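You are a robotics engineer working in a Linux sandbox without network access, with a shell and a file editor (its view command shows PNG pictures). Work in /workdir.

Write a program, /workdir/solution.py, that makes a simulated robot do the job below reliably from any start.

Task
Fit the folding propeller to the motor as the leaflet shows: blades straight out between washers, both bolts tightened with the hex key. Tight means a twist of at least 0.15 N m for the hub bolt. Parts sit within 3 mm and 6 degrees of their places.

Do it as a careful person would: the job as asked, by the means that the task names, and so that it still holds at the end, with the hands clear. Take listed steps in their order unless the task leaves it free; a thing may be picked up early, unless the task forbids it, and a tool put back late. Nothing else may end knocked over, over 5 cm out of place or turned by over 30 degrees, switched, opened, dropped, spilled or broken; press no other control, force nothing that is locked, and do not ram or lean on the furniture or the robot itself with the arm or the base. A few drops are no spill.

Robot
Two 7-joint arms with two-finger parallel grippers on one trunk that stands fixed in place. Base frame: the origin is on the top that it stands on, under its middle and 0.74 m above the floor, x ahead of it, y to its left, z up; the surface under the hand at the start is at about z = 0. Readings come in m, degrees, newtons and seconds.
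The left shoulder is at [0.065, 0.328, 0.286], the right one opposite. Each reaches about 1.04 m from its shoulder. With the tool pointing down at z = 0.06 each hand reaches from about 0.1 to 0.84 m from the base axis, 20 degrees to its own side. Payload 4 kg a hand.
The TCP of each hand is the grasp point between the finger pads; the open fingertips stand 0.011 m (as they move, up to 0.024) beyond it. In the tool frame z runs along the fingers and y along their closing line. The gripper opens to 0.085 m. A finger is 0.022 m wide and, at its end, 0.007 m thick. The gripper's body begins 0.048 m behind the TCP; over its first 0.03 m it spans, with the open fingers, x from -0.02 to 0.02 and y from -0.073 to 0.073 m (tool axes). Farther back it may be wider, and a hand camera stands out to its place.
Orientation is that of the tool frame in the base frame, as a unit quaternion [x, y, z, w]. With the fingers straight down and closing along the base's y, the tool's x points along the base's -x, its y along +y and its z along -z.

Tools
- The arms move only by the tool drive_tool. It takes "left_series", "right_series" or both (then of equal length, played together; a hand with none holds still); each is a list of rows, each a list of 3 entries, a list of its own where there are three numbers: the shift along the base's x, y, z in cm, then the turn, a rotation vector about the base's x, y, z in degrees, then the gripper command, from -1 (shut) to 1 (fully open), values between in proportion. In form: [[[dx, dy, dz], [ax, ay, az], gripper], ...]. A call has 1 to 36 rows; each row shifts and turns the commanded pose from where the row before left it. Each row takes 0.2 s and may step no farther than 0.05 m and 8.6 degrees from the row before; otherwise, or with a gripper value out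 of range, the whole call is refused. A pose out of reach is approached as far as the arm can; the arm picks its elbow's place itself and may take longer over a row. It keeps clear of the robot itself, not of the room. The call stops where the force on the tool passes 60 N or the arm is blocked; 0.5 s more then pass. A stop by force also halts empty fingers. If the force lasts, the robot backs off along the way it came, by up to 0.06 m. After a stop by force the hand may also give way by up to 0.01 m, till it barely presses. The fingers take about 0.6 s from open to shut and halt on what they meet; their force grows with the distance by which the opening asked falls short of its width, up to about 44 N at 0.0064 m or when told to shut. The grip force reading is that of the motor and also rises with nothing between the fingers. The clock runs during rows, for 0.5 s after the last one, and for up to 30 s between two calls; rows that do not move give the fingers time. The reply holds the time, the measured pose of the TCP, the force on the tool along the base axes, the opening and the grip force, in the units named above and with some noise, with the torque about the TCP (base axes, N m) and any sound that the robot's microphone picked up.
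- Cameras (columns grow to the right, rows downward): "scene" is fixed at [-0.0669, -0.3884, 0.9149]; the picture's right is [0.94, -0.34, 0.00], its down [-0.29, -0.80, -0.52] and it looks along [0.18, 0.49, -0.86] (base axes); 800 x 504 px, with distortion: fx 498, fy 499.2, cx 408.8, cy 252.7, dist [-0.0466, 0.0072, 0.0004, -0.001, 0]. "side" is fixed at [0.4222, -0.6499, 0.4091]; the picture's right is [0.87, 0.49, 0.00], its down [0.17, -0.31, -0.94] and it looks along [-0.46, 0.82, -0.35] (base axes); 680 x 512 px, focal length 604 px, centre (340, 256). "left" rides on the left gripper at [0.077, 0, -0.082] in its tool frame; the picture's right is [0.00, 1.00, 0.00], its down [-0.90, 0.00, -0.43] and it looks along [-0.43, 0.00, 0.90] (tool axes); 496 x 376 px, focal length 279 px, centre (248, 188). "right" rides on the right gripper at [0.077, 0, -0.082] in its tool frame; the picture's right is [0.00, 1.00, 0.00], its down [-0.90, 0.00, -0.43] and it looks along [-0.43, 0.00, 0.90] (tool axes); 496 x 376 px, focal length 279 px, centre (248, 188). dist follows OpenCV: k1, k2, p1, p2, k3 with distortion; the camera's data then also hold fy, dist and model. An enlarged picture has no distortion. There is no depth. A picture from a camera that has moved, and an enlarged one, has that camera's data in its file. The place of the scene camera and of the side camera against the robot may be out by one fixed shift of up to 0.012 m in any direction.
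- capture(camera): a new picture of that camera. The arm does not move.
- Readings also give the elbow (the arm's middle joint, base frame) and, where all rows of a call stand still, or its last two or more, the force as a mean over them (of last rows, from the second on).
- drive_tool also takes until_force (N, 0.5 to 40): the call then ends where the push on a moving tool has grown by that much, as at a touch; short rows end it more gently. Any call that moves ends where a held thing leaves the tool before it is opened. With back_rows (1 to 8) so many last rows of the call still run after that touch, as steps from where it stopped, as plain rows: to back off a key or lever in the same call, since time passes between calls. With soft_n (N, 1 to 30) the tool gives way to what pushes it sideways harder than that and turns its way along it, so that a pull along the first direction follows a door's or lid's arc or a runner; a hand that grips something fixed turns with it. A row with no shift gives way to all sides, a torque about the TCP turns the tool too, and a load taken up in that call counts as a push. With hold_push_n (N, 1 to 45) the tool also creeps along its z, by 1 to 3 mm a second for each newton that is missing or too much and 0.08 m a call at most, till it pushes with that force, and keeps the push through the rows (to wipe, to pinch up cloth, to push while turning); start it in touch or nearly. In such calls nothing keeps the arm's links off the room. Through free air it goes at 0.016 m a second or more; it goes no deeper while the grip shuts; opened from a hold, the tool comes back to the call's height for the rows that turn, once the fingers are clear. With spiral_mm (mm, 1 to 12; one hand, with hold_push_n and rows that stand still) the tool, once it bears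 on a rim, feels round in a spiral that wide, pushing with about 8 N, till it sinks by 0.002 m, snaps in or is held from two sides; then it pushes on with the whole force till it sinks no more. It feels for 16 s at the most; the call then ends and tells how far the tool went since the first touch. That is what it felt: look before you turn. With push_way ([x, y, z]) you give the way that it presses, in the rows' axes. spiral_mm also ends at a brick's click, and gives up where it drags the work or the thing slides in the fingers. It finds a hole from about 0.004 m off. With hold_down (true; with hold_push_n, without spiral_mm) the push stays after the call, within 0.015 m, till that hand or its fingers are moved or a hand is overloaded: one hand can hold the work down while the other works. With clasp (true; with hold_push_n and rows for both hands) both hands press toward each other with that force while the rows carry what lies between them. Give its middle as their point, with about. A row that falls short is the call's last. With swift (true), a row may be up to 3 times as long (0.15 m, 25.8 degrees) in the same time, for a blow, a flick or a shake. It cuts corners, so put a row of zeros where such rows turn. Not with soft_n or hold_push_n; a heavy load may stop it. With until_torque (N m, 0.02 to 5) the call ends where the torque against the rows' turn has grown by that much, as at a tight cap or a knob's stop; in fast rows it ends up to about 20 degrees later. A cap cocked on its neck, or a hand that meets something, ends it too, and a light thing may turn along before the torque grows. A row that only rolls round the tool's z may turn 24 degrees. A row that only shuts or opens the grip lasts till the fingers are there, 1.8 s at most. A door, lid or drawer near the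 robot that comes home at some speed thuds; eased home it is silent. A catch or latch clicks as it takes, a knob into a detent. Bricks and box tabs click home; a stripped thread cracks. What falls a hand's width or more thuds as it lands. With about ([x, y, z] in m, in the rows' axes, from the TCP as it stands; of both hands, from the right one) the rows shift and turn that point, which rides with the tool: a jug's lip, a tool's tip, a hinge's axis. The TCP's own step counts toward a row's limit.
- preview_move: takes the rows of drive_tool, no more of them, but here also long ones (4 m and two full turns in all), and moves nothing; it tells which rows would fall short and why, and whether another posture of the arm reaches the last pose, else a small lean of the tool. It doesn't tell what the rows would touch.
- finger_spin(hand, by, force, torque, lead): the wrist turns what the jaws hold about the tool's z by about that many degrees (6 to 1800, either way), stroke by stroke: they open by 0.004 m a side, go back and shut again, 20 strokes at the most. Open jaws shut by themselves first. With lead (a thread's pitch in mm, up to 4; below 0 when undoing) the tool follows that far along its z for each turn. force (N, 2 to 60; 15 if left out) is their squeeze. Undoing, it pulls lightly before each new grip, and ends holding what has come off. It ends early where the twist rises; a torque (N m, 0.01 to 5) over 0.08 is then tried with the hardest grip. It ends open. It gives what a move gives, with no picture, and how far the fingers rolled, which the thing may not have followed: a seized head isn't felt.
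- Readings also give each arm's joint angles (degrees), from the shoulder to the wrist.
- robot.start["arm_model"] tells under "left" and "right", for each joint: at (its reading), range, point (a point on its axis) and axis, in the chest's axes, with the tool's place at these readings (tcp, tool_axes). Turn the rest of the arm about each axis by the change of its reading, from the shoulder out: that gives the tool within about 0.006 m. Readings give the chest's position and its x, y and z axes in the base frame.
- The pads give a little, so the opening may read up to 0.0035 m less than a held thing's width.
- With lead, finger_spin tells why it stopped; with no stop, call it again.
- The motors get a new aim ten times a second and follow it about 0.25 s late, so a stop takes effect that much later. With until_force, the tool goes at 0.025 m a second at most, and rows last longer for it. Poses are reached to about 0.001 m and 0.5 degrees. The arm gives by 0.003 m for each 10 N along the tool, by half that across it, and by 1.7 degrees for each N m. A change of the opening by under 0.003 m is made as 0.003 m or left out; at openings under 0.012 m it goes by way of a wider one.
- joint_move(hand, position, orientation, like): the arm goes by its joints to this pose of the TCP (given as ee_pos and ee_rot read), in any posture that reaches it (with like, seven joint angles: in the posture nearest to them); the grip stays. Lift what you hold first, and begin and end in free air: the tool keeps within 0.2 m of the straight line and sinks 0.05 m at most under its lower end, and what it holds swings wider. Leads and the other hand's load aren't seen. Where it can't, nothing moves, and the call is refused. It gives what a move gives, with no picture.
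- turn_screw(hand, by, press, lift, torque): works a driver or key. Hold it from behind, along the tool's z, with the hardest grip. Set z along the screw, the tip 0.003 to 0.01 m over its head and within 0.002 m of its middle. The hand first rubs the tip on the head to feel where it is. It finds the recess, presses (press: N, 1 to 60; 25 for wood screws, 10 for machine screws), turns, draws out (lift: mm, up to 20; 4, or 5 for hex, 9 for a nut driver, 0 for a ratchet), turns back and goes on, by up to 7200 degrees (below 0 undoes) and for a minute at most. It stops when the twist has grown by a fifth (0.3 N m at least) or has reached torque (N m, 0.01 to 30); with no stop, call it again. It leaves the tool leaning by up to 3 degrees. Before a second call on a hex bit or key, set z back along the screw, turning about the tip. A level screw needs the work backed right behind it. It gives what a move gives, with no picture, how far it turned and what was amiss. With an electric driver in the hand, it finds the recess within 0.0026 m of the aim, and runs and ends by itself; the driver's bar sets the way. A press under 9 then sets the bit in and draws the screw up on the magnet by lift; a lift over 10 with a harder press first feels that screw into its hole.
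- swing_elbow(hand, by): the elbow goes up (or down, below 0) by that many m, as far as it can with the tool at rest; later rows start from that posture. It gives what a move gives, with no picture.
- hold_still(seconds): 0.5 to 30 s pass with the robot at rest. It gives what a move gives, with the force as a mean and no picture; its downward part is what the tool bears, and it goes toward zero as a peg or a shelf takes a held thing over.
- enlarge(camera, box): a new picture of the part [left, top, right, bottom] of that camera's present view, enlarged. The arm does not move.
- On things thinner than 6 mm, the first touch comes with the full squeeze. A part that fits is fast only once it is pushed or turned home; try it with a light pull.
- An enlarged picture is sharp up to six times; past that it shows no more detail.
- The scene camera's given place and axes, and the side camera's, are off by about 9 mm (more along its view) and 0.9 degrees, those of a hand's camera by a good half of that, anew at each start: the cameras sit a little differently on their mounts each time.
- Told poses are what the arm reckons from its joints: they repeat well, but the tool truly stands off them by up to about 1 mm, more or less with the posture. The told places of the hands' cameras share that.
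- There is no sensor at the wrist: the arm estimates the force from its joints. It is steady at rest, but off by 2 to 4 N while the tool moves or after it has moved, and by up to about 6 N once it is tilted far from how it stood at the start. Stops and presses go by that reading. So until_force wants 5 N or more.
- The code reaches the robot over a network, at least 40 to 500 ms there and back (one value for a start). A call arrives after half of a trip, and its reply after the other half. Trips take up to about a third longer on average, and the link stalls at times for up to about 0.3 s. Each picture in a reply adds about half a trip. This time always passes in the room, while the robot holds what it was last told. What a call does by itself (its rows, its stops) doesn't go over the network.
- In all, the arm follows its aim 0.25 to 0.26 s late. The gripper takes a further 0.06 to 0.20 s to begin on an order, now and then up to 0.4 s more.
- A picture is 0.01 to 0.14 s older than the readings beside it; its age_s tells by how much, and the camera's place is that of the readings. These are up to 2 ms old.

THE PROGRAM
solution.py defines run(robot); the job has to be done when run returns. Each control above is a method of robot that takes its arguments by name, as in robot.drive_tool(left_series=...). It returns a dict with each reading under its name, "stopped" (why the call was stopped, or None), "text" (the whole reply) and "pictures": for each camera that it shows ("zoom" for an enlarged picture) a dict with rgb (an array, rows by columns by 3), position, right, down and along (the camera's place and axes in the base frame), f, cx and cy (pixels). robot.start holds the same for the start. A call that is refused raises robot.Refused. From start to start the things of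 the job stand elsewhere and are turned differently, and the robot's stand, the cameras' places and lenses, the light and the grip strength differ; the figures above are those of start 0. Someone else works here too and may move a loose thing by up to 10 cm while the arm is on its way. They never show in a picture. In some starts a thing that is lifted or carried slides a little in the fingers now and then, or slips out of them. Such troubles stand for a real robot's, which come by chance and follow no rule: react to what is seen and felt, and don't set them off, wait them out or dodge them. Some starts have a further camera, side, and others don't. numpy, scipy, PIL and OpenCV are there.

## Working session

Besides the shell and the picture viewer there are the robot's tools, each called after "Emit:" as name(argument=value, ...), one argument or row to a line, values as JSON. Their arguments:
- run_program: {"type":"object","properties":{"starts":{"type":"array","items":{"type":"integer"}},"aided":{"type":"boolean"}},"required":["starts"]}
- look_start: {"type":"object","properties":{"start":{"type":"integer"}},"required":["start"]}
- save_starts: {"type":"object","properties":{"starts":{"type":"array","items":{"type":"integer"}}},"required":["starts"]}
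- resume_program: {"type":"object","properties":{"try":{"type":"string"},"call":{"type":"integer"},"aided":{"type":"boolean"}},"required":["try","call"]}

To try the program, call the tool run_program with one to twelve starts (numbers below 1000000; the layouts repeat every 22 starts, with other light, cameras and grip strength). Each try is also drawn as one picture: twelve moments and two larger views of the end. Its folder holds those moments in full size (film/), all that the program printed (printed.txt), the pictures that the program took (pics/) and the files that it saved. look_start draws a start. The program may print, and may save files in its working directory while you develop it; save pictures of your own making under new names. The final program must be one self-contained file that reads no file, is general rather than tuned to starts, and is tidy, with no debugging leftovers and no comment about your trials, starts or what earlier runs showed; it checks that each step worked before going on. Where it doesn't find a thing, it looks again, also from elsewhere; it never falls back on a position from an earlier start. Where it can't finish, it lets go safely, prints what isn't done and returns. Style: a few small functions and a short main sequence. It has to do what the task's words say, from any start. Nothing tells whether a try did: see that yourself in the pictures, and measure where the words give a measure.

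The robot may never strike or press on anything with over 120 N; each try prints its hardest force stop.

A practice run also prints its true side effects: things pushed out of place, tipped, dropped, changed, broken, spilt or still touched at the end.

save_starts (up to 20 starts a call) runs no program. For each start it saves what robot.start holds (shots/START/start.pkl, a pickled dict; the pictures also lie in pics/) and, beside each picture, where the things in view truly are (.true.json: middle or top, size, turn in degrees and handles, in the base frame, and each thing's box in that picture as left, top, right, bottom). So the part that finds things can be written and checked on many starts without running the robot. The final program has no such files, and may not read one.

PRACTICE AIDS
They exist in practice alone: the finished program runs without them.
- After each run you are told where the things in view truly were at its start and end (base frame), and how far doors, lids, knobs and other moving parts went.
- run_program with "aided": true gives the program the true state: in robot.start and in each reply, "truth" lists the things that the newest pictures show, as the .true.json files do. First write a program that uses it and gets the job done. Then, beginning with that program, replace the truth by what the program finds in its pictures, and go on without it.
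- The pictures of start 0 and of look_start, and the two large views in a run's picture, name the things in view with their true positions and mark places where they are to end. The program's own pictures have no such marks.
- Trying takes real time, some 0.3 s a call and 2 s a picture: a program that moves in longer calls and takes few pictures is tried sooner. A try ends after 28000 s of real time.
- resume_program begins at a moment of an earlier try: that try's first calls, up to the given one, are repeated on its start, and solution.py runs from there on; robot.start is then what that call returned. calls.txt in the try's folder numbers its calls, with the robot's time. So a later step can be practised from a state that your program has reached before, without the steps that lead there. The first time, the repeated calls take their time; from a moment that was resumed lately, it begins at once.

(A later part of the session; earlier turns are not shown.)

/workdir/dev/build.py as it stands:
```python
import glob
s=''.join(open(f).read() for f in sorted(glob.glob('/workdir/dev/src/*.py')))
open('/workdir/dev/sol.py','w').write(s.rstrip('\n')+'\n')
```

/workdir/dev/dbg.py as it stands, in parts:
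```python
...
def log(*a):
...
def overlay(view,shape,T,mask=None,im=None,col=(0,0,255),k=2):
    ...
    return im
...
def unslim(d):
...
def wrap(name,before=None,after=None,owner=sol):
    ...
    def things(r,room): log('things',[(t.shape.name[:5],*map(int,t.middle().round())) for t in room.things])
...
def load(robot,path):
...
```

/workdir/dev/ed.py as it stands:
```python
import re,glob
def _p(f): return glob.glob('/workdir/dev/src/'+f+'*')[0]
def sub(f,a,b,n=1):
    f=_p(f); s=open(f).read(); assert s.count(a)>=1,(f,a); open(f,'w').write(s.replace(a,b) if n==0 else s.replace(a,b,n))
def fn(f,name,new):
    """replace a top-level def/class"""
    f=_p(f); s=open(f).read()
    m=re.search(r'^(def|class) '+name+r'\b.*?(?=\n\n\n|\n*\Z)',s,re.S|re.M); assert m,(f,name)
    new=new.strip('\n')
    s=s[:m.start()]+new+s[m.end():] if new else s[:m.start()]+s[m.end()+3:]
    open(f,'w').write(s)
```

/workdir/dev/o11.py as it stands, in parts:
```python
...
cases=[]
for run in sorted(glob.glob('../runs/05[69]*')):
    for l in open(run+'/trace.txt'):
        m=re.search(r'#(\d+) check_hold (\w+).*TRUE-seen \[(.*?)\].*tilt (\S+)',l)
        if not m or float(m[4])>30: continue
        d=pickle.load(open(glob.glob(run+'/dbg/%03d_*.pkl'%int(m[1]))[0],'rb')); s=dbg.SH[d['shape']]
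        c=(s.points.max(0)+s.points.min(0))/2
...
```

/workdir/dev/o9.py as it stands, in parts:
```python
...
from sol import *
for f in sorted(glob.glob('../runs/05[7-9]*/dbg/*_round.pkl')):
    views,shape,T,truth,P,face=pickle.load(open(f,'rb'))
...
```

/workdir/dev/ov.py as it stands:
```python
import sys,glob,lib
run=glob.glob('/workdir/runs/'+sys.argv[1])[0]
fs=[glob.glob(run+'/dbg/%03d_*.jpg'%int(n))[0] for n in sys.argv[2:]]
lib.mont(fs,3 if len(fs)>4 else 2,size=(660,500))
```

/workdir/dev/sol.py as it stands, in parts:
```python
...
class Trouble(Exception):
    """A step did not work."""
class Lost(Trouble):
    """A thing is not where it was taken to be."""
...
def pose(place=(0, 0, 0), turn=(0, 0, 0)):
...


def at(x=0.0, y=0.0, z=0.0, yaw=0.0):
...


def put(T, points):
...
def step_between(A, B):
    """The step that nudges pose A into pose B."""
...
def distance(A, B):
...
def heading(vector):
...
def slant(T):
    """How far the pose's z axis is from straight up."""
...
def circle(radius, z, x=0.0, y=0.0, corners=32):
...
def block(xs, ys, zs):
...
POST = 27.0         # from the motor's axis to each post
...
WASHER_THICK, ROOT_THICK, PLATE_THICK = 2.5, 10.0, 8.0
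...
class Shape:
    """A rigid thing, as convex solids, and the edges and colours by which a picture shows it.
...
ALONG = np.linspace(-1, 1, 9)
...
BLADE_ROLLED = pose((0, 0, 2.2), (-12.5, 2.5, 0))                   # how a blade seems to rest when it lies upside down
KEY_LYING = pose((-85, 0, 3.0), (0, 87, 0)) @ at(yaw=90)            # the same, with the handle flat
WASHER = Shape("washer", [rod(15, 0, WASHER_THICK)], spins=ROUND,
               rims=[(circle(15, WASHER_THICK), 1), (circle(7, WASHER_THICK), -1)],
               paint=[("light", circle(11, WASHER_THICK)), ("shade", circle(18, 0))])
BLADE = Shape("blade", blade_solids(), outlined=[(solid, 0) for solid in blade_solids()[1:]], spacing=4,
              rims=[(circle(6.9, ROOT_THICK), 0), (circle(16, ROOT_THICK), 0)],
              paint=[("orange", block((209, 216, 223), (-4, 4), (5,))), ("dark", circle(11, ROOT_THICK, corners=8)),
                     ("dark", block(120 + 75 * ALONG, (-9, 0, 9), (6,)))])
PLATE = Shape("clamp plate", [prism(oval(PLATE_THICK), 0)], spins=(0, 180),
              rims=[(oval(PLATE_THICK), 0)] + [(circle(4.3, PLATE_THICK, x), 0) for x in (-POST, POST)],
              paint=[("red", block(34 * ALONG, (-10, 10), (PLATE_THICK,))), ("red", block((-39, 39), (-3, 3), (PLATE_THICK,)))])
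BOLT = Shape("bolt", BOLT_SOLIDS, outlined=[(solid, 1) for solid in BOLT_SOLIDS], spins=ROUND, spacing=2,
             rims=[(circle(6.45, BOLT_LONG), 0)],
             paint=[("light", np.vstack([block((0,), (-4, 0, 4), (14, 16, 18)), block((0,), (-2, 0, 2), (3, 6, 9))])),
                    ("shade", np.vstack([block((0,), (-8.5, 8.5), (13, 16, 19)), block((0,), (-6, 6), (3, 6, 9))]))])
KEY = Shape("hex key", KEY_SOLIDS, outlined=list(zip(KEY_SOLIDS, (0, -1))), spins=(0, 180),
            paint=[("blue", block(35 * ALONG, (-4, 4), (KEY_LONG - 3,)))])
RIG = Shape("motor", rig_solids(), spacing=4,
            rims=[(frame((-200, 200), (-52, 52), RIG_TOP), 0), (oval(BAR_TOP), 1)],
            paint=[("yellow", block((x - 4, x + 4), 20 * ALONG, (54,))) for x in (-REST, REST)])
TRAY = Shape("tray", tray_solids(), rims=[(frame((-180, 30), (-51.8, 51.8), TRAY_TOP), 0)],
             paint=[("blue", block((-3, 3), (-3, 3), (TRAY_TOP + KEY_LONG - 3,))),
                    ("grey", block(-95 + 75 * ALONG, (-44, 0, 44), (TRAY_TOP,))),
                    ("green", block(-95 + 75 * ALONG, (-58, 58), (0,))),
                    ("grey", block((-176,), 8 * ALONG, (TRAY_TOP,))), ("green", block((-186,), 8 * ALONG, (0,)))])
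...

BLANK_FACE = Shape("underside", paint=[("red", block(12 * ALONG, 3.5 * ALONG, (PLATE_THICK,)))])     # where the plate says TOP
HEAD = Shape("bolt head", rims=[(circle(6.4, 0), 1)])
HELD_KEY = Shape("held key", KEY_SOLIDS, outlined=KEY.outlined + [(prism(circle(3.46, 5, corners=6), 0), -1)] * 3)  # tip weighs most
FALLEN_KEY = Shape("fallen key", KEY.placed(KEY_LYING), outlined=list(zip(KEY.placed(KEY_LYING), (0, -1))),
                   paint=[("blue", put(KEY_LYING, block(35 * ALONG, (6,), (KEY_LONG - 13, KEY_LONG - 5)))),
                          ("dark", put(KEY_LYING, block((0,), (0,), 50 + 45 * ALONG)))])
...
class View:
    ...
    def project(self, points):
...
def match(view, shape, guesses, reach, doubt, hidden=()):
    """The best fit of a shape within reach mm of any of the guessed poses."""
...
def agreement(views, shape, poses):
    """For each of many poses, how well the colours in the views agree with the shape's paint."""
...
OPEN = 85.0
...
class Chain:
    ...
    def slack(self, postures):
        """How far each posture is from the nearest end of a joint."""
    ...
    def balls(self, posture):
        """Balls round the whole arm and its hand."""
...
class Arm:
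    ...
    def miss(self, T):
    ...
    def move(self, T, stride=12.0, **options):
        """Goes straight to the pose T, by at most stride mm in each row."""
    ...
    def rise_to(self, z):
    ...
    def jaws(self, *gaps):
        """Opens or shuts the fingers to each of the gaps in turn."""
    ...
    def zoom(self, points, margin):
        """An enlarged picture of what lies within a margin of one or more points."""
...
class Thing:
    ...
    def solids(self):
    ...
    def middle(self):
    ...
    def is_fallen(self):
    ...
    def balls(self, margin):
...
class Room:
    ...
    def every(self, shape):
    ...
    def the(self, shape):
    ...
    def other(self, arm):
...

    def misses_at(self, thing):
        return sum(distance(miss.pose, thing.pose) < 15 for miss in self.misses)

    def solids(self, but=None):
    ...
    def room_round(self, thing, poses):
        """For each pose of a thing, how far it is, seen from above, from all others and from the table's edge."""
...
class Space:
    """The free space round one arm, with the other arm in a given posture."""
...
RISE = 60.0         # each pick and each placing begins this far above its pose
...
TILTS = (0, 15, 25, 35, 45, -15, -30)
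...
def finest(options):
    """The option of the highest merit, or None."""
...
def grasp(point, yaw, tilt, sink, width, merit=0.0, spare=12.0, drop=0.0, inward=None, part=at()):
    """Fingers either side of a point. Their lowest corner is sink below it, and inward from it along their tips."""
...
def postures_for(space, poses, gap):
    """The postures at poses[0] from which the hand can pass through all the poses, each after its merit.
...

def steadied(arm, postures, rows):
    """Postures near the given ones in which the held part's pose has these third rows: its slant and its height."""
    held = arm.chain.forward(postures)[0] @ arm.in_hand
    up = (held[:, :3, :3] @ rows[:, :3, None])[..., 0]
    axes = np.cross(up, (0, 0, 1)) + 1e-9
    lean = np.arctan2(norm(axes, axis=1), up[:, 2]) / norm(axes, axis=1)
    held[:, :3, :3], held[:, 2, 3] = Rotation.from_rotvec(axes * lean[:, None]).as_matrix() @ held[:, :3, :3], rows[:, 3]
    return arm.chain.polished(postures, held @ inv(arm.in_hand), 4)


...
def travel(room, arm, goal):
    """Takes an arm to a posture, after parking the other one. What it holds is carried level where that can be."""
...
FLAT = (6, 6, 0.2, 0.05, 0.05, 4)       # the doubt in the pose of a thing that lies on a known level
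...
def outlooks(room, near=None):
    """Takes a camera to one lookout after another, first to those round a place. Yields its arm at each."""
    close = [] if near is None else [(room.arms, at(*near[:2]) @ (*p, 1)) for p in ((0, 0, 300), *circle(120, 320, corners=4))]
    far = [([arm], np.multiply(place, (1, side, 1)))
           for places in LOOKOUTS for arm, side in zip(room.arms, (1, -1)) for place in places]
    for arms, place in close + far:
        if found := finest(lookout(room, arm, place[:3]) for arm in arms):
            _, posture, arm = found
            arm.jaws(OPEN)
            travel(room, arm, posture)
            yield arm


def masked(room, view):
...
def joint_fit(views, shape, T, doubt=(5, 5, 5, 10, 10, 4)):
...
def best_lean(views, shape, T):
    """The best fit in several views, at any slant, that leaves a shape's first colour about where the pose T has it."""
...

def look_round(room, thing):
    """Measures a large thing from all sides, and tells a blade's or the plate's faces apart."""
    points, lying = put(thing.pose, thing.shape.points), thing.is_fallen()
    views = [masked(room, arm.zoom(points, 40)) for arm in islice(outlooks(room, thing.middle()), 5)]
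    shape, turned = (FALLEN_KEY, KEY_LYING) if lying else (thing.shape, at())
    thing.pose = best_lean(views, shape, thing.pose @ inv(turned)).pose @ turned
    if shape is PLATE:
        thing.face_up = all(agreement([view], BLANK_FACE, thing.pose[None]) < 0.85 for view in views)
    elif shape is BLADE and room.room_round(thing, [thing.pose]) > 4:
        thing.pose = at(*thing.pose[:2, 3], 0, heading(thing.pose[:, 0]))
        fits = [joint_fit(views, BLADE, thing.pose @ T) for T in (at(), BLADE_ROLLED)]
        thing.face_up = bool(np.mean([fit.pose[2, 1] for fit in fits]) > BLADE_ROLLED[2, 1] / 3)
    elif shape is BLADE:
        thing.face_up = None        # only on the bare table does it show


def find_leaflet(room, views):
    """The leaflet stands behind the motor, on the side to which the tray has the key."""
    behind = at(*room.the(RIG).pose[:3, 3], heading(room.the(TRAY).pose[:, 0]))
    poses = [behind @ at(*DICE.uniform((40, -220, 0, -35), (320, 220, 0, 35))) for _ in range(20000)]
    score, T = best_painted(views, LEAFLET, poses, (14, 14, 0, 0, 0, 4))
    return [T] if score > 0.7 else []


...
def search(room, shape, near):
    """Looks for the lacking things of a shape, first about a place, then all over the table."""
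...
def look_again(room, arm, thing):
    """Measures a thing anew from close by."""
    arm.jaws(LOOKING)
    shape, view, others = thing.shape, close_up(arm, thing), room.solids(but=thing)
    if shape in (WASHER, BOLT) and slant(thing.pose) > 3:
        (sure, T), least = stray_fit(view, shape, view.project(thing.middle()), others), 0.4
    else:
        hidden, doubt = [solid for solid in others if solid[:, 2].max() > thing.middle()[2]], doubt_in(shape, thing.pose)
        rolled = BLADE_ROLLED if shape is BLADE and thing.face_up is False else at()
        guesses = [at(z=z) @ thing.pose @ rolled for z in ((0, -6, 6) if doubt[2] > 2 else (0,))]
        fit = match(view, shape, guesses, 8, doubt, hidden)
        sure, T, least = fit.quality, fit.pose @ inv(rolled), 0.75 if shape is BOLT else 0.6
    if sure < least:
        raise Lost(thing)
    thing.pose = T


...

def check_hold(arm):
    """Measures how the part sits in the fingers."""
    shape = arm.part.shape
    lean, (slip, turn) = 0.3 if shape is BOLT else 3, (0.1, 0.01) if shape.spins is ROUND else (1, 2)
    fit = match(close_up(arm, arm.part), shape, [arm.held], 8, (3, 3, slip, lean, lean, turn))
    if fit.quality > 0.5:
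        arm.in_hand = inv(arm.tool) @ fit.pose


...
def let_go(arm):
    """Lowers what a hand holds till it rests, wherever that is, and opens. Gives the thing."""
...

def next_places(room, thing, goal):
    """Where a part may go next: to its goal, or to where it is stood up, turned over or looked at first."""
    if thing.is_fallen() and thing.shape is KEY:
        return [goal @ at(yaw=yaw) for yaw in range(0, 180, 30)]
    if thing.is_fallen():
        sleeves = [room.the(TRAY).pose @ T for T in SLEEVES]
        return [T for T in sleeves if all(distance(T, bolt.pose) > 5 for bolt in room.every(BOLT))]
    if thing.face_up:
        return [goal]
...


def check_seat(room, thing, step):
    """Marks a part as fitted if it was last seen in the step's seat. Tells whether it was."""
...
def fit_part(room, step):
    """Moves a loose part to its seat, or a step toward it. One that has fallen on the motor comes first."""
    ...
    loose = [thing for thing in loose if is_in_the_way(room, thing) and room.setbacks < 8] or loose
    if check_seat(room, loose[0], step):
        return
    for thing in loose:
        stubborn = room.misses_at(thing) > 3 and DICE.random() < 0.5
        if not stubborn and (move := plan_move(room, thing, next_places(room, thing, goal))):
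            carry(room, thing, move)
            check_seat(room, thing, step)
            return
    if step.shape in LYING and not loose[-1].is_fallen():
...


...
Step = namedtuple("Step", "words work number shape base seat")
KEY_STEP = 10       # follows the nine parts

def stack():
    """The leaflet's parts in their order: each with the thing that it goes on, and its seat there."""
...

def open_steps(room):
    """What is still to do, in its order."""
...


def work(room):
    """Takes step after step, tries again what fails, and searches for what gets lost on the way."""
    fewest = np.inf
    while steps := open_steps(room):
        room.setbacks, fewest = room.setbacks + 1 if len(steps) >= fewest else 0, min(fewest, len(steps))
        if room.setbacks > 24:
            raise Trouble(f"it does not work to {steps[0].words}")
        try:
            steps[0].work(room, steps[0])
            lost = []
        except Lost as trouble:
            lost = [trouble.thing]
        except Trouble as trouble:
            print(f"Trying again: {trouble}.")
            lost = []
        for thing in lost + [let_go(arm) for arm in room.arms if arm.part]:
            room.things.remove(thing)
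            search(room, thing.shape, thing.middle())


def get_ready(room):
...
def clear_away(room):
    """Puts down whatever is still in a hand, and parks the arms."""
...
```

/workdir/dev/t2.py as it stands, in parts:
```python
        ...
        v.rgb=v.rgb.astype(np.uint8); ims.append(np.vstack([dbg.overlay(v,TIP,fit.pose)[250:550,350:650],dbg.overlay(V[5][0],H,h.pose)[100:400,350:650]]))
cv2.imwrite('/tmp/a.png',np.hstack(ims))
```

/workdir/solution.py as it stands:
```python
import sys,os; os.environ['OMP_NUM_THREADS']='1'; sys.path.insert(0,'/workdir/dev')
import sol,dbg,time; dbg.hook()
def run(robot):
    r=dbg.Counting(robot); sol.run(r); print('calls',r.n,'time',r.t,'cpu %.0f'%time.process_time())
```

```bash
cd /workdir; python3 - <<'EOF'
import sys,pickle,glob,cv2,numpy as np
sys.path.insert(0,'dev'); import sol,dbg
ims=[]
for f in ('runs/060_start16/dbg/041_round.pkl',):
    views,shape,T,truth,P,face=pickle.load(open(f,'rb'))
    t=[x for x in truth if 'plate' in x['name']][0]
    S=sol.at(*P[:2,3],0,sol.heading(P[:,0]))
    for v in views[:2]:
        im=dbg.overlay(v,shape,S,k=3); c=((v.project(sol.put(S,(0,0,8))))*3).astype(int)
        ims.append(im[max(0,c[1]-330):c[1]+330,max(0,c[0]-330):c[0]+330])
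im=cv2.imread(glob.glob('runs/060_start16/dbg/044_*.jpg')[0]); ims.append(im)
cv2.imwrite('/tmp/a.png',np.hstack([cv2.resize(i,(int(500*i.shape[1]/i.shape[0]),500)) for i in ims]))
EOF
```

```text
(no output)
```

View /tmp/a.png

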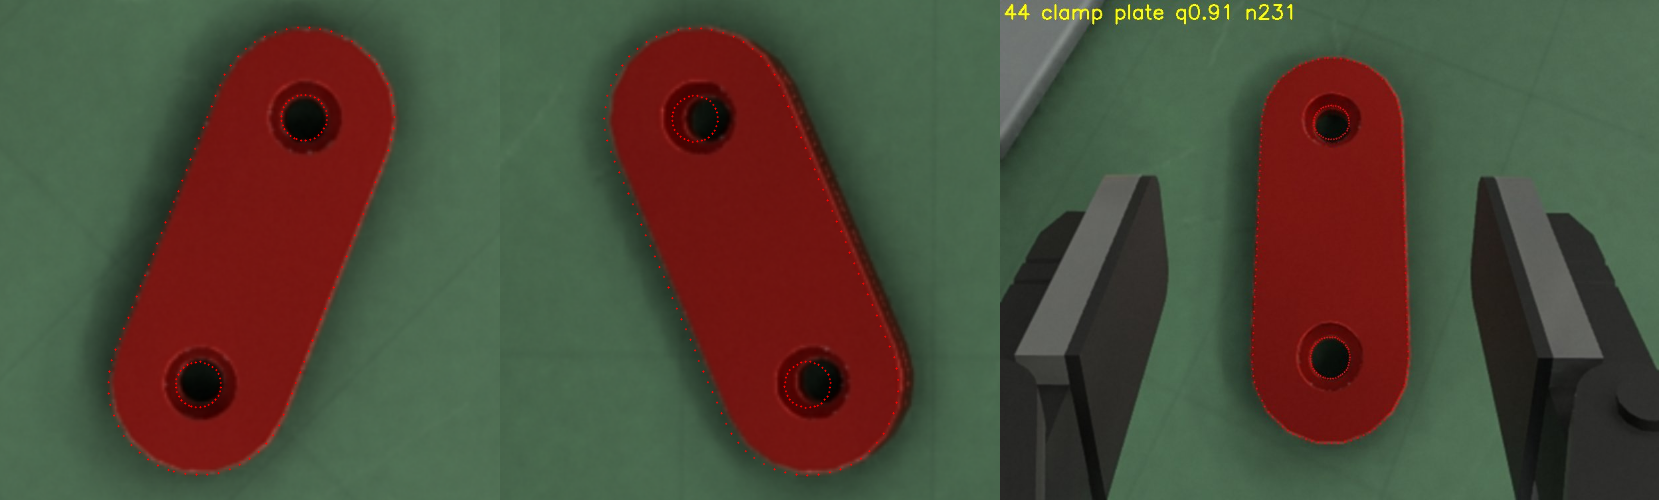

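```bash
cd /workdir/dev; cat > e_tmp.py <<'EOF'
from ed import *
sub('e_', "return sum(distance(miss.pose, thing.pose) < 15 for miss in self.misses)", "return len([miss for miss in self.misses if distance(miss.pose, thing.pose) < 15])")
sub('b_', '''BLANK_FACE = Shape("underside", paint=[("red", block(12 * ALONG, 3.5 * ALONG, (PLATE_THICK,)))])     # where the plate says TOP
''', '''UNDERSIDE = Shape("underside", PLATE.solids,
                  rims=PLATE.rims[:1] + [(circle(radius, z, x), -1) for radius, z in ((6.8, 8), (4.3, 4)) for x in (-POST, POST)],
                  paint=[("red", block(12 * ALONG, 3.5 * ALONG, (PLATE_THICK,)))])      # where the other face says TOP
''')
sub('g_', '''        thing.face_up = all(agreement([view], BLANK_FACE, thing.pose[None]) < 0.85 for view in views)
''', '''        thing.face_up = all(agreement([view], UNDERSIDE, thing.pose[None]) < 0.85 for view in views)
        if not thing.face_up:
            thing.pose = best_lean(views, UNDERSIDE, thing.pose).pose
''')
sub('h_', '''        fit = match(view, shape, guesses, 8, doubt, hidden)
''', '''        fit = match(view, UNDERSIDE if shape is PLATE and not thing.face_up else shape, guesses, 8, doubt, hidden)
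''')
sub('g_', '''            arm.jaws(OPEN)
            travel(room, arm, posture)
            yield arm
''', '''            with suppress(Trouble):
                arm.jaws(OPEN)
                travel(room, arm, posture)
                yield arm
''')
sub('g_', '''def find_leaflet(''', '''def look_down_on(room, thing):
    """Measures a part on the motor from above, as far as those on top of it let it show."""
    hidden = [solid for other in room.things if other.middle()[2] > thing.middle()[2] + 2 for solid in other.solids()]
    for arm in islice(outlooks(room, thing.middle()), 2):
        view = arm.zoom(put(thing.pose, thing.shape.points), 15)
        if (fit := match(view, thing.shape, [thing.pose], 5, FLAT, hidden)).quality > 0.6:
            thing.pose = fit.pose
            return
    raise Lost(thing)


def find_leaflet(''')
sub('f_', '''def steadied(arm''', '''def plan_swing(room, blade, goal):
    """An arm, its posture, and the tool poses in which it lifts a blade over its rest's lip and turns it about its post."""
    askew = heading((inv(goal) @ blade.pose)[:, 0])
    raised = [goal @ at(yaw=yaw) @ pose(turn=(0, -3.5, 0)) for yaw in np.linspace(askew, 0, int(abs(askew) / 6) + 2)]
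    spaces, options = [Space(room, arm, without=blade) for arm in room.arms], []
    for space, x, way, tilt in product(spaces, (75, 100), (0, 180), TILTS):
        grip = grasp((x, 0, 6), way, tilt, 12, 41, spare=19)
        tools = [T @ inv(grip.in_hand) for T in (at(z=RISE) @ blade.pose, blade.pose, *raised, goal, at(z=RISE) @ goal)]
        options += [(merit + grip.merit, space.arm, posture, tools) for merit, posture in postures_for(space, tools, 60)]
    if not options:
        raise Trouble("neither arm can get at a blade")
    return finest(options)[1:]


def steadied(arm''')
sub('h_', '''def next_places(''', '''def straighten(room, blade, goal):
    """Turns a blade that is on its post, but off its rest, back onto it. That undoes any tightening."""
    arm, posture, (_, first, *swing, above) = plan_swing(room, blade, goal)
    arm.jaws(60)
    travel(room, arm, posture)
    if not arm.move(first, stride=5, until_force=7):
        arm.jaws(50, 45, 40, 0)
        for T in swing:
            arm.move(T, stride=5, until_force=15)
        arm.jaws(60)
    arm.rise_to(above[2, 3])
    for bolt in room.every(BOLT):
        bolt.tight = False
    blade.pose = goal
    look_down_on(room, blade)


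def next_places(''')
sub('h_', '''    if check_seat(room, loose[0], step):
        return
    for thing in loose:
''', '''    if check_seat(room, loose[0], step):
        return
    if on_post := [thing for thing in loose if thing.shape is BLADE and distance(thing.pose, goal) < 5]:
        straighten(room, on_post[0], goal)
        check_seat(room, on_post[0], step)
        return
    for thing in loose:
''')
fn('j_','open_steps','''def fittings():
    return [Step(f"fit a {part[0].name}", fit_part, number, *part) for number, part in enumerate(stack(), 1)]


def open_steps(room):
    """What is still to do, in its order."""
    key = (KEY_STEP, KEY, TRAY, room.key_seat)
    steps = [step for step in [*fittings(), Step("put the key in its tube", fit_part, *key)]
             if all(thing.step != step.number for thing in room.things)]
    return steps + [Step("tighten a bolt", key_round, *key)] * (2 - sum(bolt.tight for bolt in room.every(BOLT)))


def find_again(room, thing):
    room.things.remove(thing)
    search(room, thing.shape, thing.middle())


def inspect(room):
    """Looks whether the fitted blades, washers and plate are still in their seats, as far as they lie open."""
    for step in fittings()[PLATE_STEP - 1::-1]:
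        fitted = {thing.step: thing for thing in room.things}
        if step.number in fitted and not (step.shape is WASHER and {step.number + 2, PLATE_STEP} & fitted.keys()):
            part = fitted[step.number]
            try:
                part.step = None
                look_down_on(room, part)
                check_seat(room, part, step)
            except Lost:
                find_again(room, part)
''')
fn('j_','work','''def work(room):
    """Takes step after step and tries again what fails. After a mishap, and at the end, it looks the work over."""
    fewest = np.inf
    while steps := open_steps(room):
        room.setbacks, fewest = room.setbacks + 1 if len(steps) >= fewest else 0, min(fewest, len(steps))
        if room.setbacks > 24:
            raise Trouble(f"it does not work to {steps[0].words}")
        lost = []
        try:
            steps[0].work(room, steps[0])
        except Lost as trouble:
            lost.append(trouble.thing)
        except Trouble as trouble:
            print(f"Trying again: {trouble}.")
        lost += [let_go(arm) for arm in room.arms if arm.part]
        for thing in lost:
            find_again(room, thing)
        if lost or not open_steps(room):
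            inspect(room)
''')
sub('j_', "KEY_STEP = 10       # follows the nine parts", "PLATE_STEP, KEY_STEP = 7, 10        # the key follows the nine parts")
EOF
python3 e_tmp.py; python3 build.py; grep -n "class Lost" -B4 -A8 src/a_geometry.py; cat > o13.py <<'EOF'
import pickle,glob,sol,dbg
from sol import *
for f in sorted(glob.glob('../runs/05[7-9]*/dbg/*_round.pkl')+glob.glob('../runs/06*/dbg/*_round.pkl')):
    views,shape,T,truth,P,face=pickle.load(open(f,'rb'))
    if shape is not PLATE or face: continue
    t=[t for t in truth if 'plate' in t['name']][0]
    fit=best_lean(views,UNDERSIDE,P)
    print(f[8:-10],t['tilt'],'old',(1000*np.array(t['centre'])-put(P,(0,0,4))).round(1),'%.0f'%slant(P),'new',(1000*np.array(t['centre'])-put(fit.pose,(0,0,4))).round(1),'%.0f q%.2f'%(slant(fit.pose),fit.quality))
EOF
python3 o13.py
```

```text
21-class Trouble(Exception):
22-    """A step did not work."""
23-
24-
25:class Lost(Trouble):
26-    """A thing is not where it was taken to be."""
27-
28-    def __init__(self, thing):
29-        super().__init__(f"a {thing.shape.name} is lost")
30-        self.thing = thing
31-
32-
33-# ---------------------------------------------------------------- geometry
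058_start0/dbg/054 180 old [ 0.5  1.3 -0.1] 0 new [ 0.6  1.3 -0.2] 0 q0.87
058_start0/dbg/060 180 old [-0.1 -0.1 -0. ] 0 new [ 0.  -0.  -1.6] 1 q0.64
058_start12/dbg/033 180 old [ 0.5 -1.1  0.1] 0 new [ 1.2 -1.5  0.1] 0 q0.49
058_start12/dbg/039 180 old [0.6 0.  0. ] 0 new [ 0.5 -0.   0. ] 0 q0.71
059_start8/dbg/058 173 old [0.6 0.1 2.3] 7 new [0.6 0.1 2.1] 8 q0.80
059_start8/dbg/061 180 old [1.3 0.6 4.2] 11 new [0.5 0.8 0.1] 0 q0.78
059_start8/dbg/063 180 old [0.4 0.6 0.1] 0 new [0.3 0.5 1.4] 1 q0.86
060_start16/dbg/039 180 old [ 0.5 -0.5  4. ] 5 new [ 0.4 -0.4  0.2] 0 q0.62
060_start16/dbg/041 180 old [ 0.2 -0.1  4.6] 1 new [ 0.4 -0.3  3.3] 2 q0.71
060_start16/dbg/043 180 old [ 0.3 -0.4  1.8] 1 new [ 0.4 -0.5  1.3] 0 q0.79
```

```bash
cd /workdir/dev; cat > o13.py <<'EOF'
import pickle,glob,re,sol,dbg
from sol import *
np.set_printoptions(precision=1,suppress=True,linewidth=200)
P2=Shape('p2',PLATE.solids,rims=PLATE.rims[1:],outlined=[(PLATE.solids[0],0)],paint=PLATE.paint)
U2=Shape('u2',PLATE.solids,rims=UNDERSIDE.rims[1:],outlined=[(PLATE.solids[0],0)],paint=UNDERSIDE.paint)
for f in sorted(glob.glob('../runs/05[7-9]*/dbg/*_round.pkl')+glob.glob('../runs/06*/dbg/*_round.pkl')):
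    views,shape,T,truth,P,face=pickle.load(open(f,'rb'))
    if shape is not PLATE: continue
    t=[t for t in truth if 'plate' in t['name']][0]; o=''
    for s in ((PLATE,P2) if face else (P2,U2)):
        fit=best_lean(views,s,T); o+=' | %s %.0f q%.2f'%((1000*np.array(t['centre'])-put(fit.pose,(0,0,4))),slant(fit.pose),fit.quality)
    print(f[8:-10],t['tilt'],o)
import collections
E=collections.defaultdict(list)
for run in sorted(glob.glob('../runs/05[69]*')+glob.glob('../runs/06*')):
    for l in open(run+'/trace.txt'):
        m=re.search(r'#(\d+) (\w+) clamp plate.*TRUE-seen \[(.*?)\].*tilt (\S+)',l)
        if not m or float(m[4])>30 or norm(np.array(m[3].split(),float))>6: continue
        d=pickle.load(open(glob.glob(run+'/dbg/%03d_*.pkl'%int(m[1]))[0],'rb')); v=dbg.unslim(d['view'])
        true=put(d['fit'][0],(0,0,4))+np.array(m[3].split(),float); row=[]
        for s in (PLATE,P2):
            f=match(v,s,d['guesses'],d['reach'],(3,3,1,3,3,2) if m[2]=='check_hold' else d['doubt'],d['hidden']); e=true-put(f.pose,(0,0,4))
            row+=[f.quality,norm(e[:2]),e[2],slant(f.pose)-float(m[4])]
        E[m[2]].append(row)
np.set_printoptions(precision=2)
for k,v in E.items(): print(k,len(v),'\n mean',np.mean(v,0),'\n min ',np.min(v,0),'\n max ',np.max(v,0))
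EOF
python3 o13.py
```

```text
057_start0/dbg/033 0  | [ 0.4  0.7 -0. ] 0 q0.69 | [0.5 0.5 0. ] 0 q0.68
057_start4/dbg/015 0  | [-0.3  0.1  0.1] 0 q0.82 | [-0.4  0.1  0. ] 0 q0.74
057_start9/dbg/016 0  | [ 0.5 -0.2 -0. ] 0 q0.80 | [ 0.5 -0.2 -0. ] 0 q0.74
058_start0/dbg/051 0  | [ 0.4  0.8 -0.1] 0 q0.88 | [ 0.4  0.7 -0.1] 0 q0.80
058_start0/dbg/054 180  | [ 0.5  1.4 -0.1] 0 q0.73 | [ 0.6  1.4 -0.2] 0 q0.82
058_start0/dbg/057 0  | [ 0.4  1.2 -0.2] 0 q0.86 | [ 0.3  1.2 -0.2] 0 q0.76
058_start0/dbg/060 180  | [ 0.  -0.3  0. ] 0 q0.47 | [ 0.1 -0.  -0.1] 0 q0.53
058_start0/dbg/063 0  | [-0.9  0.7  0. ] 0 q0.85 | [-1.   0.7 -0. ] 0 q0.77
058_start12/dbg/030 0  | [ 0.1 -1.5  0.1] 0 q0.70 | [ 0.1 -1.6  0.1] 0 q0.66
058_start12/dbg/033 180  | [ 0.3 -0.4  2.3] 4 q0.51 | [ 1.1 -1.5  0.1] 0 q0.46
058_start12/dbg/036 0  | [ 0.1 -0.7  0.1] 0 q0.50 | [ 0.1 -0.7  0.1] 0 q0.49
058_start12/dbg/039 180  | [ 0.4 -0.1 -0. ] 0 q0.62 | [ 0.5 -0.1  0. ] 0 q0.69
059_start8/dbg/058 173  | [0.8 0.2 1.9] 7 q0.62 | [0.6 0.1 1.9] 9 q0.73
059_start8/dbg/061 180  | [0.4 0.5 0.1] 0 q0.58 | [0.4 0.8 0.1] 0 q0.77
059_start8/dbg/063 180  | [0.4 0.6 0.1] 0 q0.60 | [0.2 0.5 1.4] 0 q0.83
059_start8/dbg/066 0  | [1.3 0.2 0.1] 0 q0.78 | [1.3 0.2 0.1] 0 q0.71
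059_start8/dbg/072 0  | [-0.6  0.7  0. ] 0 q0.72 | [-0.6  0.6  0. ] 0 q0.68
060_start16/dbg/039 180  | [ 0.3 -0.4  0.1] 0 q0.55 | [ 0.4 -0.4  0.1] 0 q0.65
060_start16/dbg/041 180  | [ 0.3 -0.2  3.8] 2 q0.68 | [ 0.3 -0.3  3.1] 4 q0.75
060_start16/dbg/043 180  | [ 0.5 -0.3  0.1] 0 q0.52 | [ 0.5 -0.4  0.2] 0 q0.64
060_start16/dbg/046 0  | [0.5 0.1 0.1] 0 q0.78 | [0.5 0.2 0. ] 0 q0.74Traceback (most recent call last):
  File "/workdir/dev/o13.py", line 19, in <module>
    d=pickle.load(open(glob.glob(run+'/dbg/%03d_*.pkl'%int(m[1]))[0],'rb')); v=dbg.unslim(d['view'])
                                                                                          ~^^^^^^^^
TypeError: tuple indices must be integers or slices, not str
```

```bash
cd /workdir/dev; sed -i "s/if not m or float/if not m or m[2] in ('round','fallen') or float/; s/^for f in sorted(glob.glob('..\/runs\/05\[7-9\]\*\/dbg.*/for f in []:/" o13.py; python3 o13.py
```

```text
look_again 33 
 mean [ 0.87  0.6   0.15 -0.03  0.87  0.6   0.15 -0.03] 
 min  [ 0.7   0.1   0.   -0.99  0.7   0.1  -0.   -0.99] 
 max  [0.98 1.46 0.5  0.01 0.97 1.45 0.5  0.01]
check_hold 20 
 mean [ 0.87  0.68  0.98 -0.39  0.88  0.68  0.99 -0.41] 
 min  [ 0.56  0.26 -2.5  -6.84  0.59  0.22 -2.43 -7.16] 
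 max  [0.93 1.39 2.41 1.43 0.95 1.38 2.42 1.42]
line_up 86 
 mean [ 0.88  0.61 -0.3  -0.03  0.82  0.61 -0.3  -0.03] 
 min  [ 0.65  0.1  -1.   -0.99  0.65  0.08 -1.   -0.99] 
 max  [0.99 2.42 0.1  0.01 0.98 2.11 0.11 0.01]
```

```bash
cd /workdir/dev; cat > e_tmp.py <<'EOF'
from ed import *
sub('b_', '''UNDERSIDE = Shape("underside", PLATE.solids,
                  rims=PLATE.rims[:1] + [(circle(radius, z, x), -1) for radius, z in ((6.8, 8), (4.3, 4)) for x in (-POST, POST)],
                  paint=[("red", block(12 * ALONG, 3.5 * ALONG, (PLATE_THICK,)))])      # where the other face says TOP
''','''BLANK_FACE = Shape("underside", paint=[("red", block(12 * ALONG, 3.5 * ALONG, (PLATE_THICK,)))])     # where the plate says TOP
''')
sub('h_', "UNDERSIDE if shape is PLATE and not thing.face_up else shape", "shape")
fn('g_','look_round','''def look_round(room, thing):
    """Measures a large thing from all sides, and tells a blade's or the plate's faces apart."""
    points, lying = put(thing.pose, thing.shape.points), thing.is_fallen()
    views = [masked(room, arm.zoom(points, 40)) for arm in islice(outlooks(room, thing.middle()), 5)]
    shape, turned = (FALLEN_KEY, KEY_LYING) if lying else (thing.shape, at())
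    T = best_lean(views, shape, thing.pose @ inv(turned)).pose @ turned
    thing.pose = at(z=max(0, -put(T, thing.shape.points)[:, 2].min())) @ T
    if on_bare_table := shape in (BLADE, PLATE) and room.room_round(thing, [T]) > 4:
        thing.pose = at(*T[:2, 3], 0, heading(T[:, 0]))
    if shape is PLATE:
        thing.face_up = all(agreement([view], BLANK_FACE, thing.pose[None]) < 0.85 for view in views)
    elif on_bare_table:
        fits = [joint_fit(views, BLADE, thing.pose @ S) for S in (at(), BLADE_ROLLED)]
        thing.face_up = bool(np.mean([fit.pose[2, 1] for fit in fits]) > BLADE_ROLLED[2, 1] / 3)
    elif shape is BLADE:
        thing.face_up = None        # only on the bare table does it show
''')
EOF
python3 e_tmp.py; python3 build.py; cat > knock.py <<'EOF'
import sys,os; os.environ['OMP_NUM_THREADS']='1'; sys.path.insert(0,'/workdir/dev')
import sol,dbg,time; dbg.hook()
from sol import *
FOLDER,K='060_start18',6
def knock(room,blade,yaw):
    goal=blade.pose
    arm,posture,(_,first,*swing,above)=sol.plan_swing(room,blade,goal)
    hand=inv(first)@goal
    arm.jaws(60); travel(room,arm,posture); arm.move(first,stride=5); arm.jaws(50,45,40,0); dbg.log('knock gap',arm.gap,arm.side)
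    for y in np.linspace(0,yaw,5): arm.move(goal@at(yaw=y)@pose(turn=(0,-3.5,0))@inv(hand),stride=5); dbg.log('  F',arm.force.round())
    arm.jaws(60); arm.rise_to(above[2,3])
def blades(): dbg.log('TRUTH',[(t['centre'],t['yaw'],t['tilt']) for t in dbg.R[0].truth if 'blade' in t['name'] or 'nylon' in t['name'] and t['centre'][2]>.06])
def run(robot):
    room,_=dbg.load(robot,'/workdir/runs/%s/state_%d.pkl'%(FOLDER,K))
    steps=sol.fittings()
    sol.inspect(room); blades()
    for number,yaw in ((3,-7),(4,8),(3,20),(4,-30),(3,13)):
        blade=[t for t in room.things if t.step==number][0]
        dbg.log('KNOCK',number,yaw)
        try: knock(room,blade,yaw)
        except Trouble as e: dbg.log('no knock',e); continue
        sol.inspect(room); blades()
        for _ in range(4):
            step=sol.open_steps(room)[0]
            if step.number>6: break
            try: sol.fit_part(room,step)
            except Lost as e: sol.find_again(room,e.thing)
            except Trouble as e: pass
            blades()
    sol.clear_away(room)
EOF
cat >> dbg.py <<'EOF'
_hook2=hook
def hook():
    _hook2()
    wrap('plan_swing',after=lambda r,room,b,g:log(' swing',r[0].side,'askew %.1f'%heading((inv(g)@b.pose)[:,0]),'tilt %.0f'%(180-slant(r[2][0]))))
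    wrap('straighten',after=lambda r,room,b,g:log(' straightened',step_between(g,b.pose).round(1)))
    wrap('inspect',before=lambda room:log(' inspect'),after=lambda r,room:log(' inspected',sorted(t.step for t in room.things if t.step)))
EOF
cd ..; cp dev/knock.py solution.py; grep "STEP 6" runs/060_start18/trace.txt
```

```text
[184] STEP 6 fit a clamp plate 7 t 444 cpu 26
```

Emit:
resume_program(
  try="060_start18",
  call=184,
  aided=true,
)

```text
start 18: the program crashed; ended at 494 s after 22 calls; force stops 0; side effects: none; picture: runs/061_start18/film.png
truly, at the start (base frame, m): propeller blade middle [0.204, 0.003, 0.007], turned -146.0 degrees; nylon washer middle [0.245, 0.575, 0.016], turned 90.0 degrees; nylon washer middle [0.198, 0.575, 0.016], turned 90.0 degrees; propeller blade middle [0.073, -0.189, 0.007], turned 167.0 degrees; nylon washer middle [0.245, 0.625, 0.016], turned 90.0 degrees; nylon washer middle [0.198, 0.625, 0.016], turned 90.0 degrees; clamp plate middle [0.263, 0.457, 0.004], turned -57.0 degrees; hub bolt middle [0.155, 0.575, 0.015], turned 90.0 degrees; hub bolt middle [0.155, 0.625, 0.015], turned 90.0 degrees; t-handle hex key middle [0.095, 0.6, 0.066], turned 90.0 degrees
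truly, at the end (base frame, m): propeller blade middle [0.145, 0.386, 0.061], turned 90.0 degrees; nylon washer middle [0.145, 0.223, 0.053], turned -57.0 degrees; nylon washer middle [0.146, 0.277, 0.053], turned 48.0 degrees; propeller blade middle [0.144, 0.114, 0.061], turned -90.0 degrees; nylon washer middle [0.145, 0.223, 0.066], turned -71.0 degrees; nylon washer middle [0.145, 0.277, 0.066], turned 108.0 degrees; clamp plate middle [0.263, 0.457, 0.004], turned -57.0 degrees; hub bolt middle [0.155, 0.575, 0.015], turned 90.0 degrees; hub bolt middle [0.155, 0.625, 0.015], turned 90.0 degrees; t-handle hex key middle [0.095, 0.6, 0.066], turned 90.0 degrees
Traceback (most recent call last):
  File "solution.py", line 18, in run
    blade=[t for t in room.things if t.step==number][0]
          ~~~~~~~~~~~~~~~~~~~~~~~~~~~~~~~~~~~~~~~~~~^^^
IndexError: list index out of range
```

```bash
cd /workdir; cut -c1-200 runs/061*/trace.txt | grep -v "  F " | head -70;  grep "  F " runs/061*/trace.txt | tr '\n' ' ' | cut -c1-700
```

```text
[184]  inspect
[187]    #1 look_down_on washer q1.00 n178 [ 0.  -0.2  0.2  0.   0.  -0.3] TRUE-seen [-0.1 -0.  -0.3] yaw -25.9 tilt 0.0
[189]    #2 look_down_on washer q1.00 n178 [-0.5  0.2  0.2  0.   0.  -0.3] TRUE-seen [ 0.4 -0.5 -0.3] yaw -71.9 tilt 1.0
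[191]    #3 look_down_on blade q0.91 n228 [-0.   1.4 -0.1  0.  -0.   0. ] TRUE-seen [-0.2 -1.   0.2] yaw 0.5 tilt 0.0
[202]    #4 look_down_on blade q0.91 n234 [-0.4 -2.2 -0.1 -0.   0.  -0.1] TRUE-seen [1.3 2.  0.3] yaw -0.1 tilt 1.0
[206]    #5 look_down_on washer q0.64 n33 [ 1.2  1.   0.   0.  -0.  -0.6] TRUE-seen [-1.2 -0.9 -0.2] yaw -71.5 tilt 0.0
[206]  inspected [1, 2, 4, 5, 6, 10]
[206] TRUTH [([0.145, 0.386, 0.061], 90.0, 1), ([0.144, 0.114, 0.061], -90.0, 0), ([0.145, 0.223, 0.066], -71.0, 0), ([0.145, 0.277, 0.066], 108.0, 1)]
```

```bash
cd /workdir/dev; cat > e_tmp.py <<'EOF'
from ed import *
fn('h_','check_seat','''def check_seat(room, thing, step, slack=2.5):
    """Marks a part as fitted if it was last seen in the step's seat, to within the slack. Tells whether it was."""
    goal = room.the(step.base).pose @ step.seat
    turn = min(norm(step_between(goal, thing.pose @ at(yaw=spin))[3:]) for spin in thing.shape.spins)
    if distance(goal, thing.pose) < slack + 1.5 * (thing.shape is KEY) and turn < {BLADE: 2, PLATE: 3}.get(thing.shape, 10):
        thing.step = step.number
    return thing.step == step.number
''')
sub('h_', '''    if check_seat(room, loose[0], step):
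        return
    if on_post := [thing for thing in loose if thing.shape is BLADE and distance(thing.pose, goal) < 5]:
        straighten(room, on_post[0], goal)
        check_seat(room, on_post[0], step)
        return
''', '''    if check_seat(room, loose[0], step):
        return
    for blade in (thing for thing in loose if thing.shape is BLADE and distance(thing.pose, goal) < 8):
        straighten(room, blade, goal)
        check_seat(room, blade, step, FROM_AFAR)
        return
''')
sub('h_', "ASIDE = ", "FROM_AFAR = 5.0     # how far off a part may seem when it is seen from a lookout\nASIDE = ")
sub('e_', '''    def misses_at(''', '''    def lies_open(self, thing):
        """Whether no other part is over a thing's middle."""
        offsets = np.vstack([other.balls(0)[:, :3] for other in self.things if other not in (thing, self.the(RIG))]) - thing.middle()
        return not ((norm(offsets[:, :2], axis=1) < 10) & (offsets[:, 2] > 0)).any()

    def misses_at(''')
fn('j_','inspect','''def inspect(room):
    """Looks whether the fitted plate, washers and blades are still in their seats, as far as they lie open."""
    for step in fittings()[PLATE_STEP - 1::-1]:
        for part in [thing for thing in room.things if thing.step == step.number and room.lies_open(thing)]:
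            try:
                part.step = None
                look_down_on(room, part)
                check_seat(room, part, step, FROM_AFAR)
            except Lost:
                find_again(room, part)
''')
sub('h_', '''    askew''', '''    askew''') if 0 else None
sub('f_', '''    raised = [goal @ at(yaw=yaw)''', '''    start = at(*(goal - blade.pose)[:3, 3]) @ blade.pose
    raised = [goal @ at(yaw=yaw)''')
sub('f_', "for T in (at(z=RISE) @ blade.pose, blade.pose, *raised,", "for T in (at(z=RISE) @ start, start, *raised,")
EOF
python3 e_tmp.py; python3 build.py; grep -n "def skin" -A14 src/a_geometry.py
```

```text
119:def skin(solid, spacing):
120-    """Points all over the surface of a convex solid."""
121-    points = []
122-    for a, b, c in solid[ConvexHull(solid).simplices]:
123-        t = np.linspace(0, 1, int(2 * max(norm(b - a), norm(c - a), norm(c - b)) / spacing) + 2)
124-        u, v = (w.reshape(-1, 1) for w in np.meshgrid(t, t))
125-        points.append((a + u * (b - a) + v * (c - a))[(u + v)[:, 0] <= 1.0001])
126-    points = np.vstack(points)
127-    return points[np.unique(np.round(points / spacing), axis=0, return_index=True)[1]]
128-
129-
130-def bounds(solids, rounding=0.0):
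131-    """Rows of middle, half size and corner radius of the box round each solid."""
132-    return np.array([[*(s.max(0) + s.min(0)) / 2, *np.ptp(s, axis=0) / 2, rounding] for s in solids])
133-
```

Emit:
resume_program(
  try="060_start18",
  call=184,
  aided=true,
)

```text
start 18: the program crashed; ended at 654 s after 82 calls; force stops 0; side effects: none; picture: runs/062_start18/film.png
truly, at the start (base frame, m): propeller blade middle [0.204, 0.003, 0.007], turned -146.0 degrees; nylon washer middle [0.245, 0.575, 0.016], turned 90.0 degrees; nylon washer middle [0.198, 0.575, 0.016], turned 90.0 degrees; propeller blade middle [0.073, -0.189, 0.007], turned 167.0 degrees; nylon washer middle [0.245, 0.625, 0.016], turned 90.0 degrees; nylon washer middle [0.198, 0.625, 0.016], turned 90.0 degrees; clamp plate middle [0.263, 0.457, 0.004], turned -57.0 degrees; hub bolt middle [0.155, 0.575, 0.015], turned 90.0 degrees; hub bolt middle [0.155, 0.625, 0.015], turned 90.0 degrees; t-handle hex key middle [0.095, 0.6, 0.066], turned 90.0 degrees
truly, at the end (base frame, m): propeller blade middle [0.145, 0.386, 0.061], turned 90.0 degrees; propeller blade middle [0.16, 0.115, 0.064], turned -82.0 degrees; nylon washer middle [0.145, 0.223, 0.066], turned -63.0 degrees; nylon washer middle [0.145, 0.277, 0.066], turned 108.0 degrees; clamp plate middle [0.263, 0.457, 0.004], turned -57.0 degrees; hub bolt middle [0.155, 0.575, 0.015], turned 90.0 degrees; hub bolt middle [0.155, 0.625, 0.015], turned 90.0 degrees; t-handle hex key middle [0.095, 0.6, 0.066], turned 90.0 degrees; leaflet middle [-0.149, 0.345, 0.133], turned 105.0 degrees
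Traceback (most recent call last):
  File "solution.py", line 18, in run
    blade=[t for t in room.things if t.step==number][0]
          ~~~~~~~~~~~~~~~~~~~~~~~~~~~~~~~~~~~~~~~~~~^^^
IndexError: list index out of range
```

```bash
cd /workdir; cut -c1-190 runs/062*/trace.txt | grep -v "  F \|look_down_on washer\| inspect$\|search" | head -70;  grep "  F " runs/062*/trace.txt | tr '\n' ' ' | cut -c1-700
```

```text
[191]    #3 look_down_on blade q0.91 n228 [ 0.1  1.  -0.   0.  -0.   0. ] TRUE-seen [-0.4 -0.6  0.2] yaw 0.5 tilt 0.0
[202]    #4 look_down_on blade q0.92 n230 [-0.  -1.4 -0.1 -0.   0.  -0.2] TRUE-seen [0.7 1.2 0.3] yaw 0.0 tilt 1.0
[202]  inspected [1, 2, 3, 4, 5, 6, 10]
[202] TRUTH [([0.145, 0.386, 0.061], 90.0, 1), ([0.144, 0.114, 0.061], -90.0, 0), ([0.145, 0.223, 0.066], -71.0, 0), ([0.145, 0.277, 0.066], 108.0, 1)]
[202] KNOCK 3 -7
[202] !! in plan_swing : neither arm can get at a blade
[202] no knock neither arm can get at a blade
[202] KNOCK 4 8
[202]  swing right askew -0.0 tilt 25
[208] knock gap 41.6 right
[223]    #7 look_down_on blade q0.16 n250 [ 3.5  2.  -0.   0.   0.   0.2] TRUE-seen [11.8 -1.6  3.2] yaw 8.3 tilt 1.0
[225]    #8 look_down_on blade q0.21 n252 [-3.9  1.4 -0.   0.   0.  -0.7] TRUE-seen [20.8 -1.1  3.2] yaw 9.1 tilt 1.0
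[235]    #12 fallen blade 3 [131. 461.  25.] slant 68.7
[264]    #13 round blade 5 face None slant 116 TRUE-seen [29.1 37.4 24.9] yaw -2.4 tilt 1.0
[264] found [116. 364.  34.] slant 116 TRUE-seen [29.1 37.4 24.9] yaw -2.4 tilt 1.0
[266]    #14 look_down_on blade q0.93 n230 [-0.1 -0.2 -0.1 -0.   0.  -0. ] TRUE-seen [0.8 1.4 0.4] yaw 0.1 tilt 1.0
[266]  inspected [1, 2, 3, 5, 6, 10]
[266] TRUTH [([0.145, 0.386, 0.061], 90.0, 1), ([0.16, 0.115, 0.064], -82.0, 1), ([0.145, 0.223, 0.066], -63.0, 1), ([0.145, 0.277, 0.066], 108.0, 1)]
[266] STEP 0 fit a blade 4 t 653 cpu 19
[266] !! in plan_drag : neither arm can get at a blade
[266] TRUTH [([0.145, 0.386, 0.061], 90.0, 1), ([0.16, 0.115, 0.064], -82.0, 1), ([0.145, 0.223, 0.066], -63.0, 1), ([0.145, 0.277, 0.066], 108.0, 1)]
[266] STEP 1 fit a blade 4 t 653 cpu 24
[266] !! in plan_drag : neither arm can get at a blade
[266] TRUTH [([0.145, 0.386, 0.061], 90.0, 1), ([0.16, 0.115, 0.064], -82.0, 1), ([0.145, 0.223, 0.066], -63.0, 1), ([0.145, 0.277, 0.066], 108.0, 1)]
[266] STEP 2 fit a blade 4 t 653 cpu 28
[266] !! in plan_drag : neither arm can get at a blade
[266] TRUTH [([0.145, 0.386, 0.061], 90.0, 1), ([0.16, 0.115, 0.064], -82.0, 1), ([0.145, 0.223, 0.066], -63.0, 1), ([0.145, 0.277, 0.066], 108.0, 1)]
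[266] STEP 3 fit a blade 4 t 653 cpu 32
[266] !! in plan_drag : neither arm can get at a blade
[266] TRUTH [([0.145, 0.386, 0.061], 90.0, 1), ([0.16, 0.115, 0.064], -82.0, 1), ([0.145, 0.223, 0.066], -63.0, 1), ([0.145, 0.277, 0.066], 108.0, 1)]
[266] KNOCK 3 20
[266] !! in plan_swing : neither arm can get at a blade
[266] no knock neither arm can get at a blade
[209]   F [-0. -2. -0.] [210]   F [-1. -1. -1.] [211]   F [ 1. -1.  0.] [212]   F [-1. -1. -2.] [213]   F [-2.  0. -1.] 
```

```bash
cd /workdir/dev; python3 ov.py 062_start18 12 >/dev/null 2>&1; python3 - <<'EOF'
import cv2
im=cv2.imread('/workdir/runs/062_start18/dbg/012_fallen.jpg'); cv2.imwrite('/tmp/a.png',im)
EOF
sed -n 1,46p src/c_pictures.py
```

```text
# ---------------------------------------------------------------- pictures

Fit = namedtuple("Fit", "pose quality seen")    # quality: share of the edges in view that were found
HUES = {"red": (-14, 10, 0.55), "orange": (11, 33, 0.5), "yellow": (37, 60, 0.5), "green": (100, 160, 0.17),
        "blue": (205, 235, 0.45)}       # from, to, least saturation


class View:
    """One picture with the pose of its camera (x right, y down, z along the view)."""

    def __init__(self, picture, camera):
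        self.rgb, self.camera = np.asarray(picture["rgb"]), camera
        self.focal, self.centre = picture["f"], np.array([picture["cx"], picture["cy"]]) - 0.5
        self.size = np.array(self.rgb.shape[1::-1])
        self.smooth = cv2.GaussianBlur(np.sqrt(self.rgb.astype(np.float32) * 255), (0, 0), 0.9)
        self.hand = []      # solids of the robot that stand in the way

    @cached_property
    def colours(self):
        """For each colour, the pixels that show it."""
        hue, strength, value = cv2.split(cv2.cvtColor(cv2.blur(self.rgb, (2, 2)) / np.float32(255), cv2.COLOR_RGB2HSV))
        found = {name: ((hue - low) % 360 < high - low) & (strength > least) for name, (low, high, least) in HUES.items()}
        dark = value < 0.75 * np.median(value[found["green"]] if found["green"].any() else value)
        found.update(dark=dark & (strength < 0.25) & ~found["green"], grey=~dark & (strength < 0.17))
        return {name: pixels.astype(np.float32) for name, pixels in found.items()}

    def project(self, points):
        p = (points - self.camera[:3, 3]) @ self.camera[:3, :3]
        return p[..., :2] / np.maximum(p[..., 2:], 5) * self.focal + self.centre

    def ground(self, pixel, z):
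        """The point at height z that a pixel shows."""
        ray = self.camera[:3, :3] @ np.r_[(pixel - self.centre) / self.focal, 1]
        return self.camera[:3, 3] + ray * (z - self.camera[2, 3]) / ray[2]

    def scale(self, point):
        """Pixels for each mm at a point."""
        return self.focal / max(5, (point - self.camera[:3, 3]) @ self.camera[:3, 2])

    def sample(self, image, pixels):
        pixels = pixels.astype(np.float32)
        return cv2.remap(image, pixels[..., 0], pixels[..., 1], cv2.INTER_LINEAR, borderMode=cv2.BORDER_REPLICATE)

    def brightness(self, points):
        return self.sample(self.smooth, self.project(points)[None])[0].mean(1)
```

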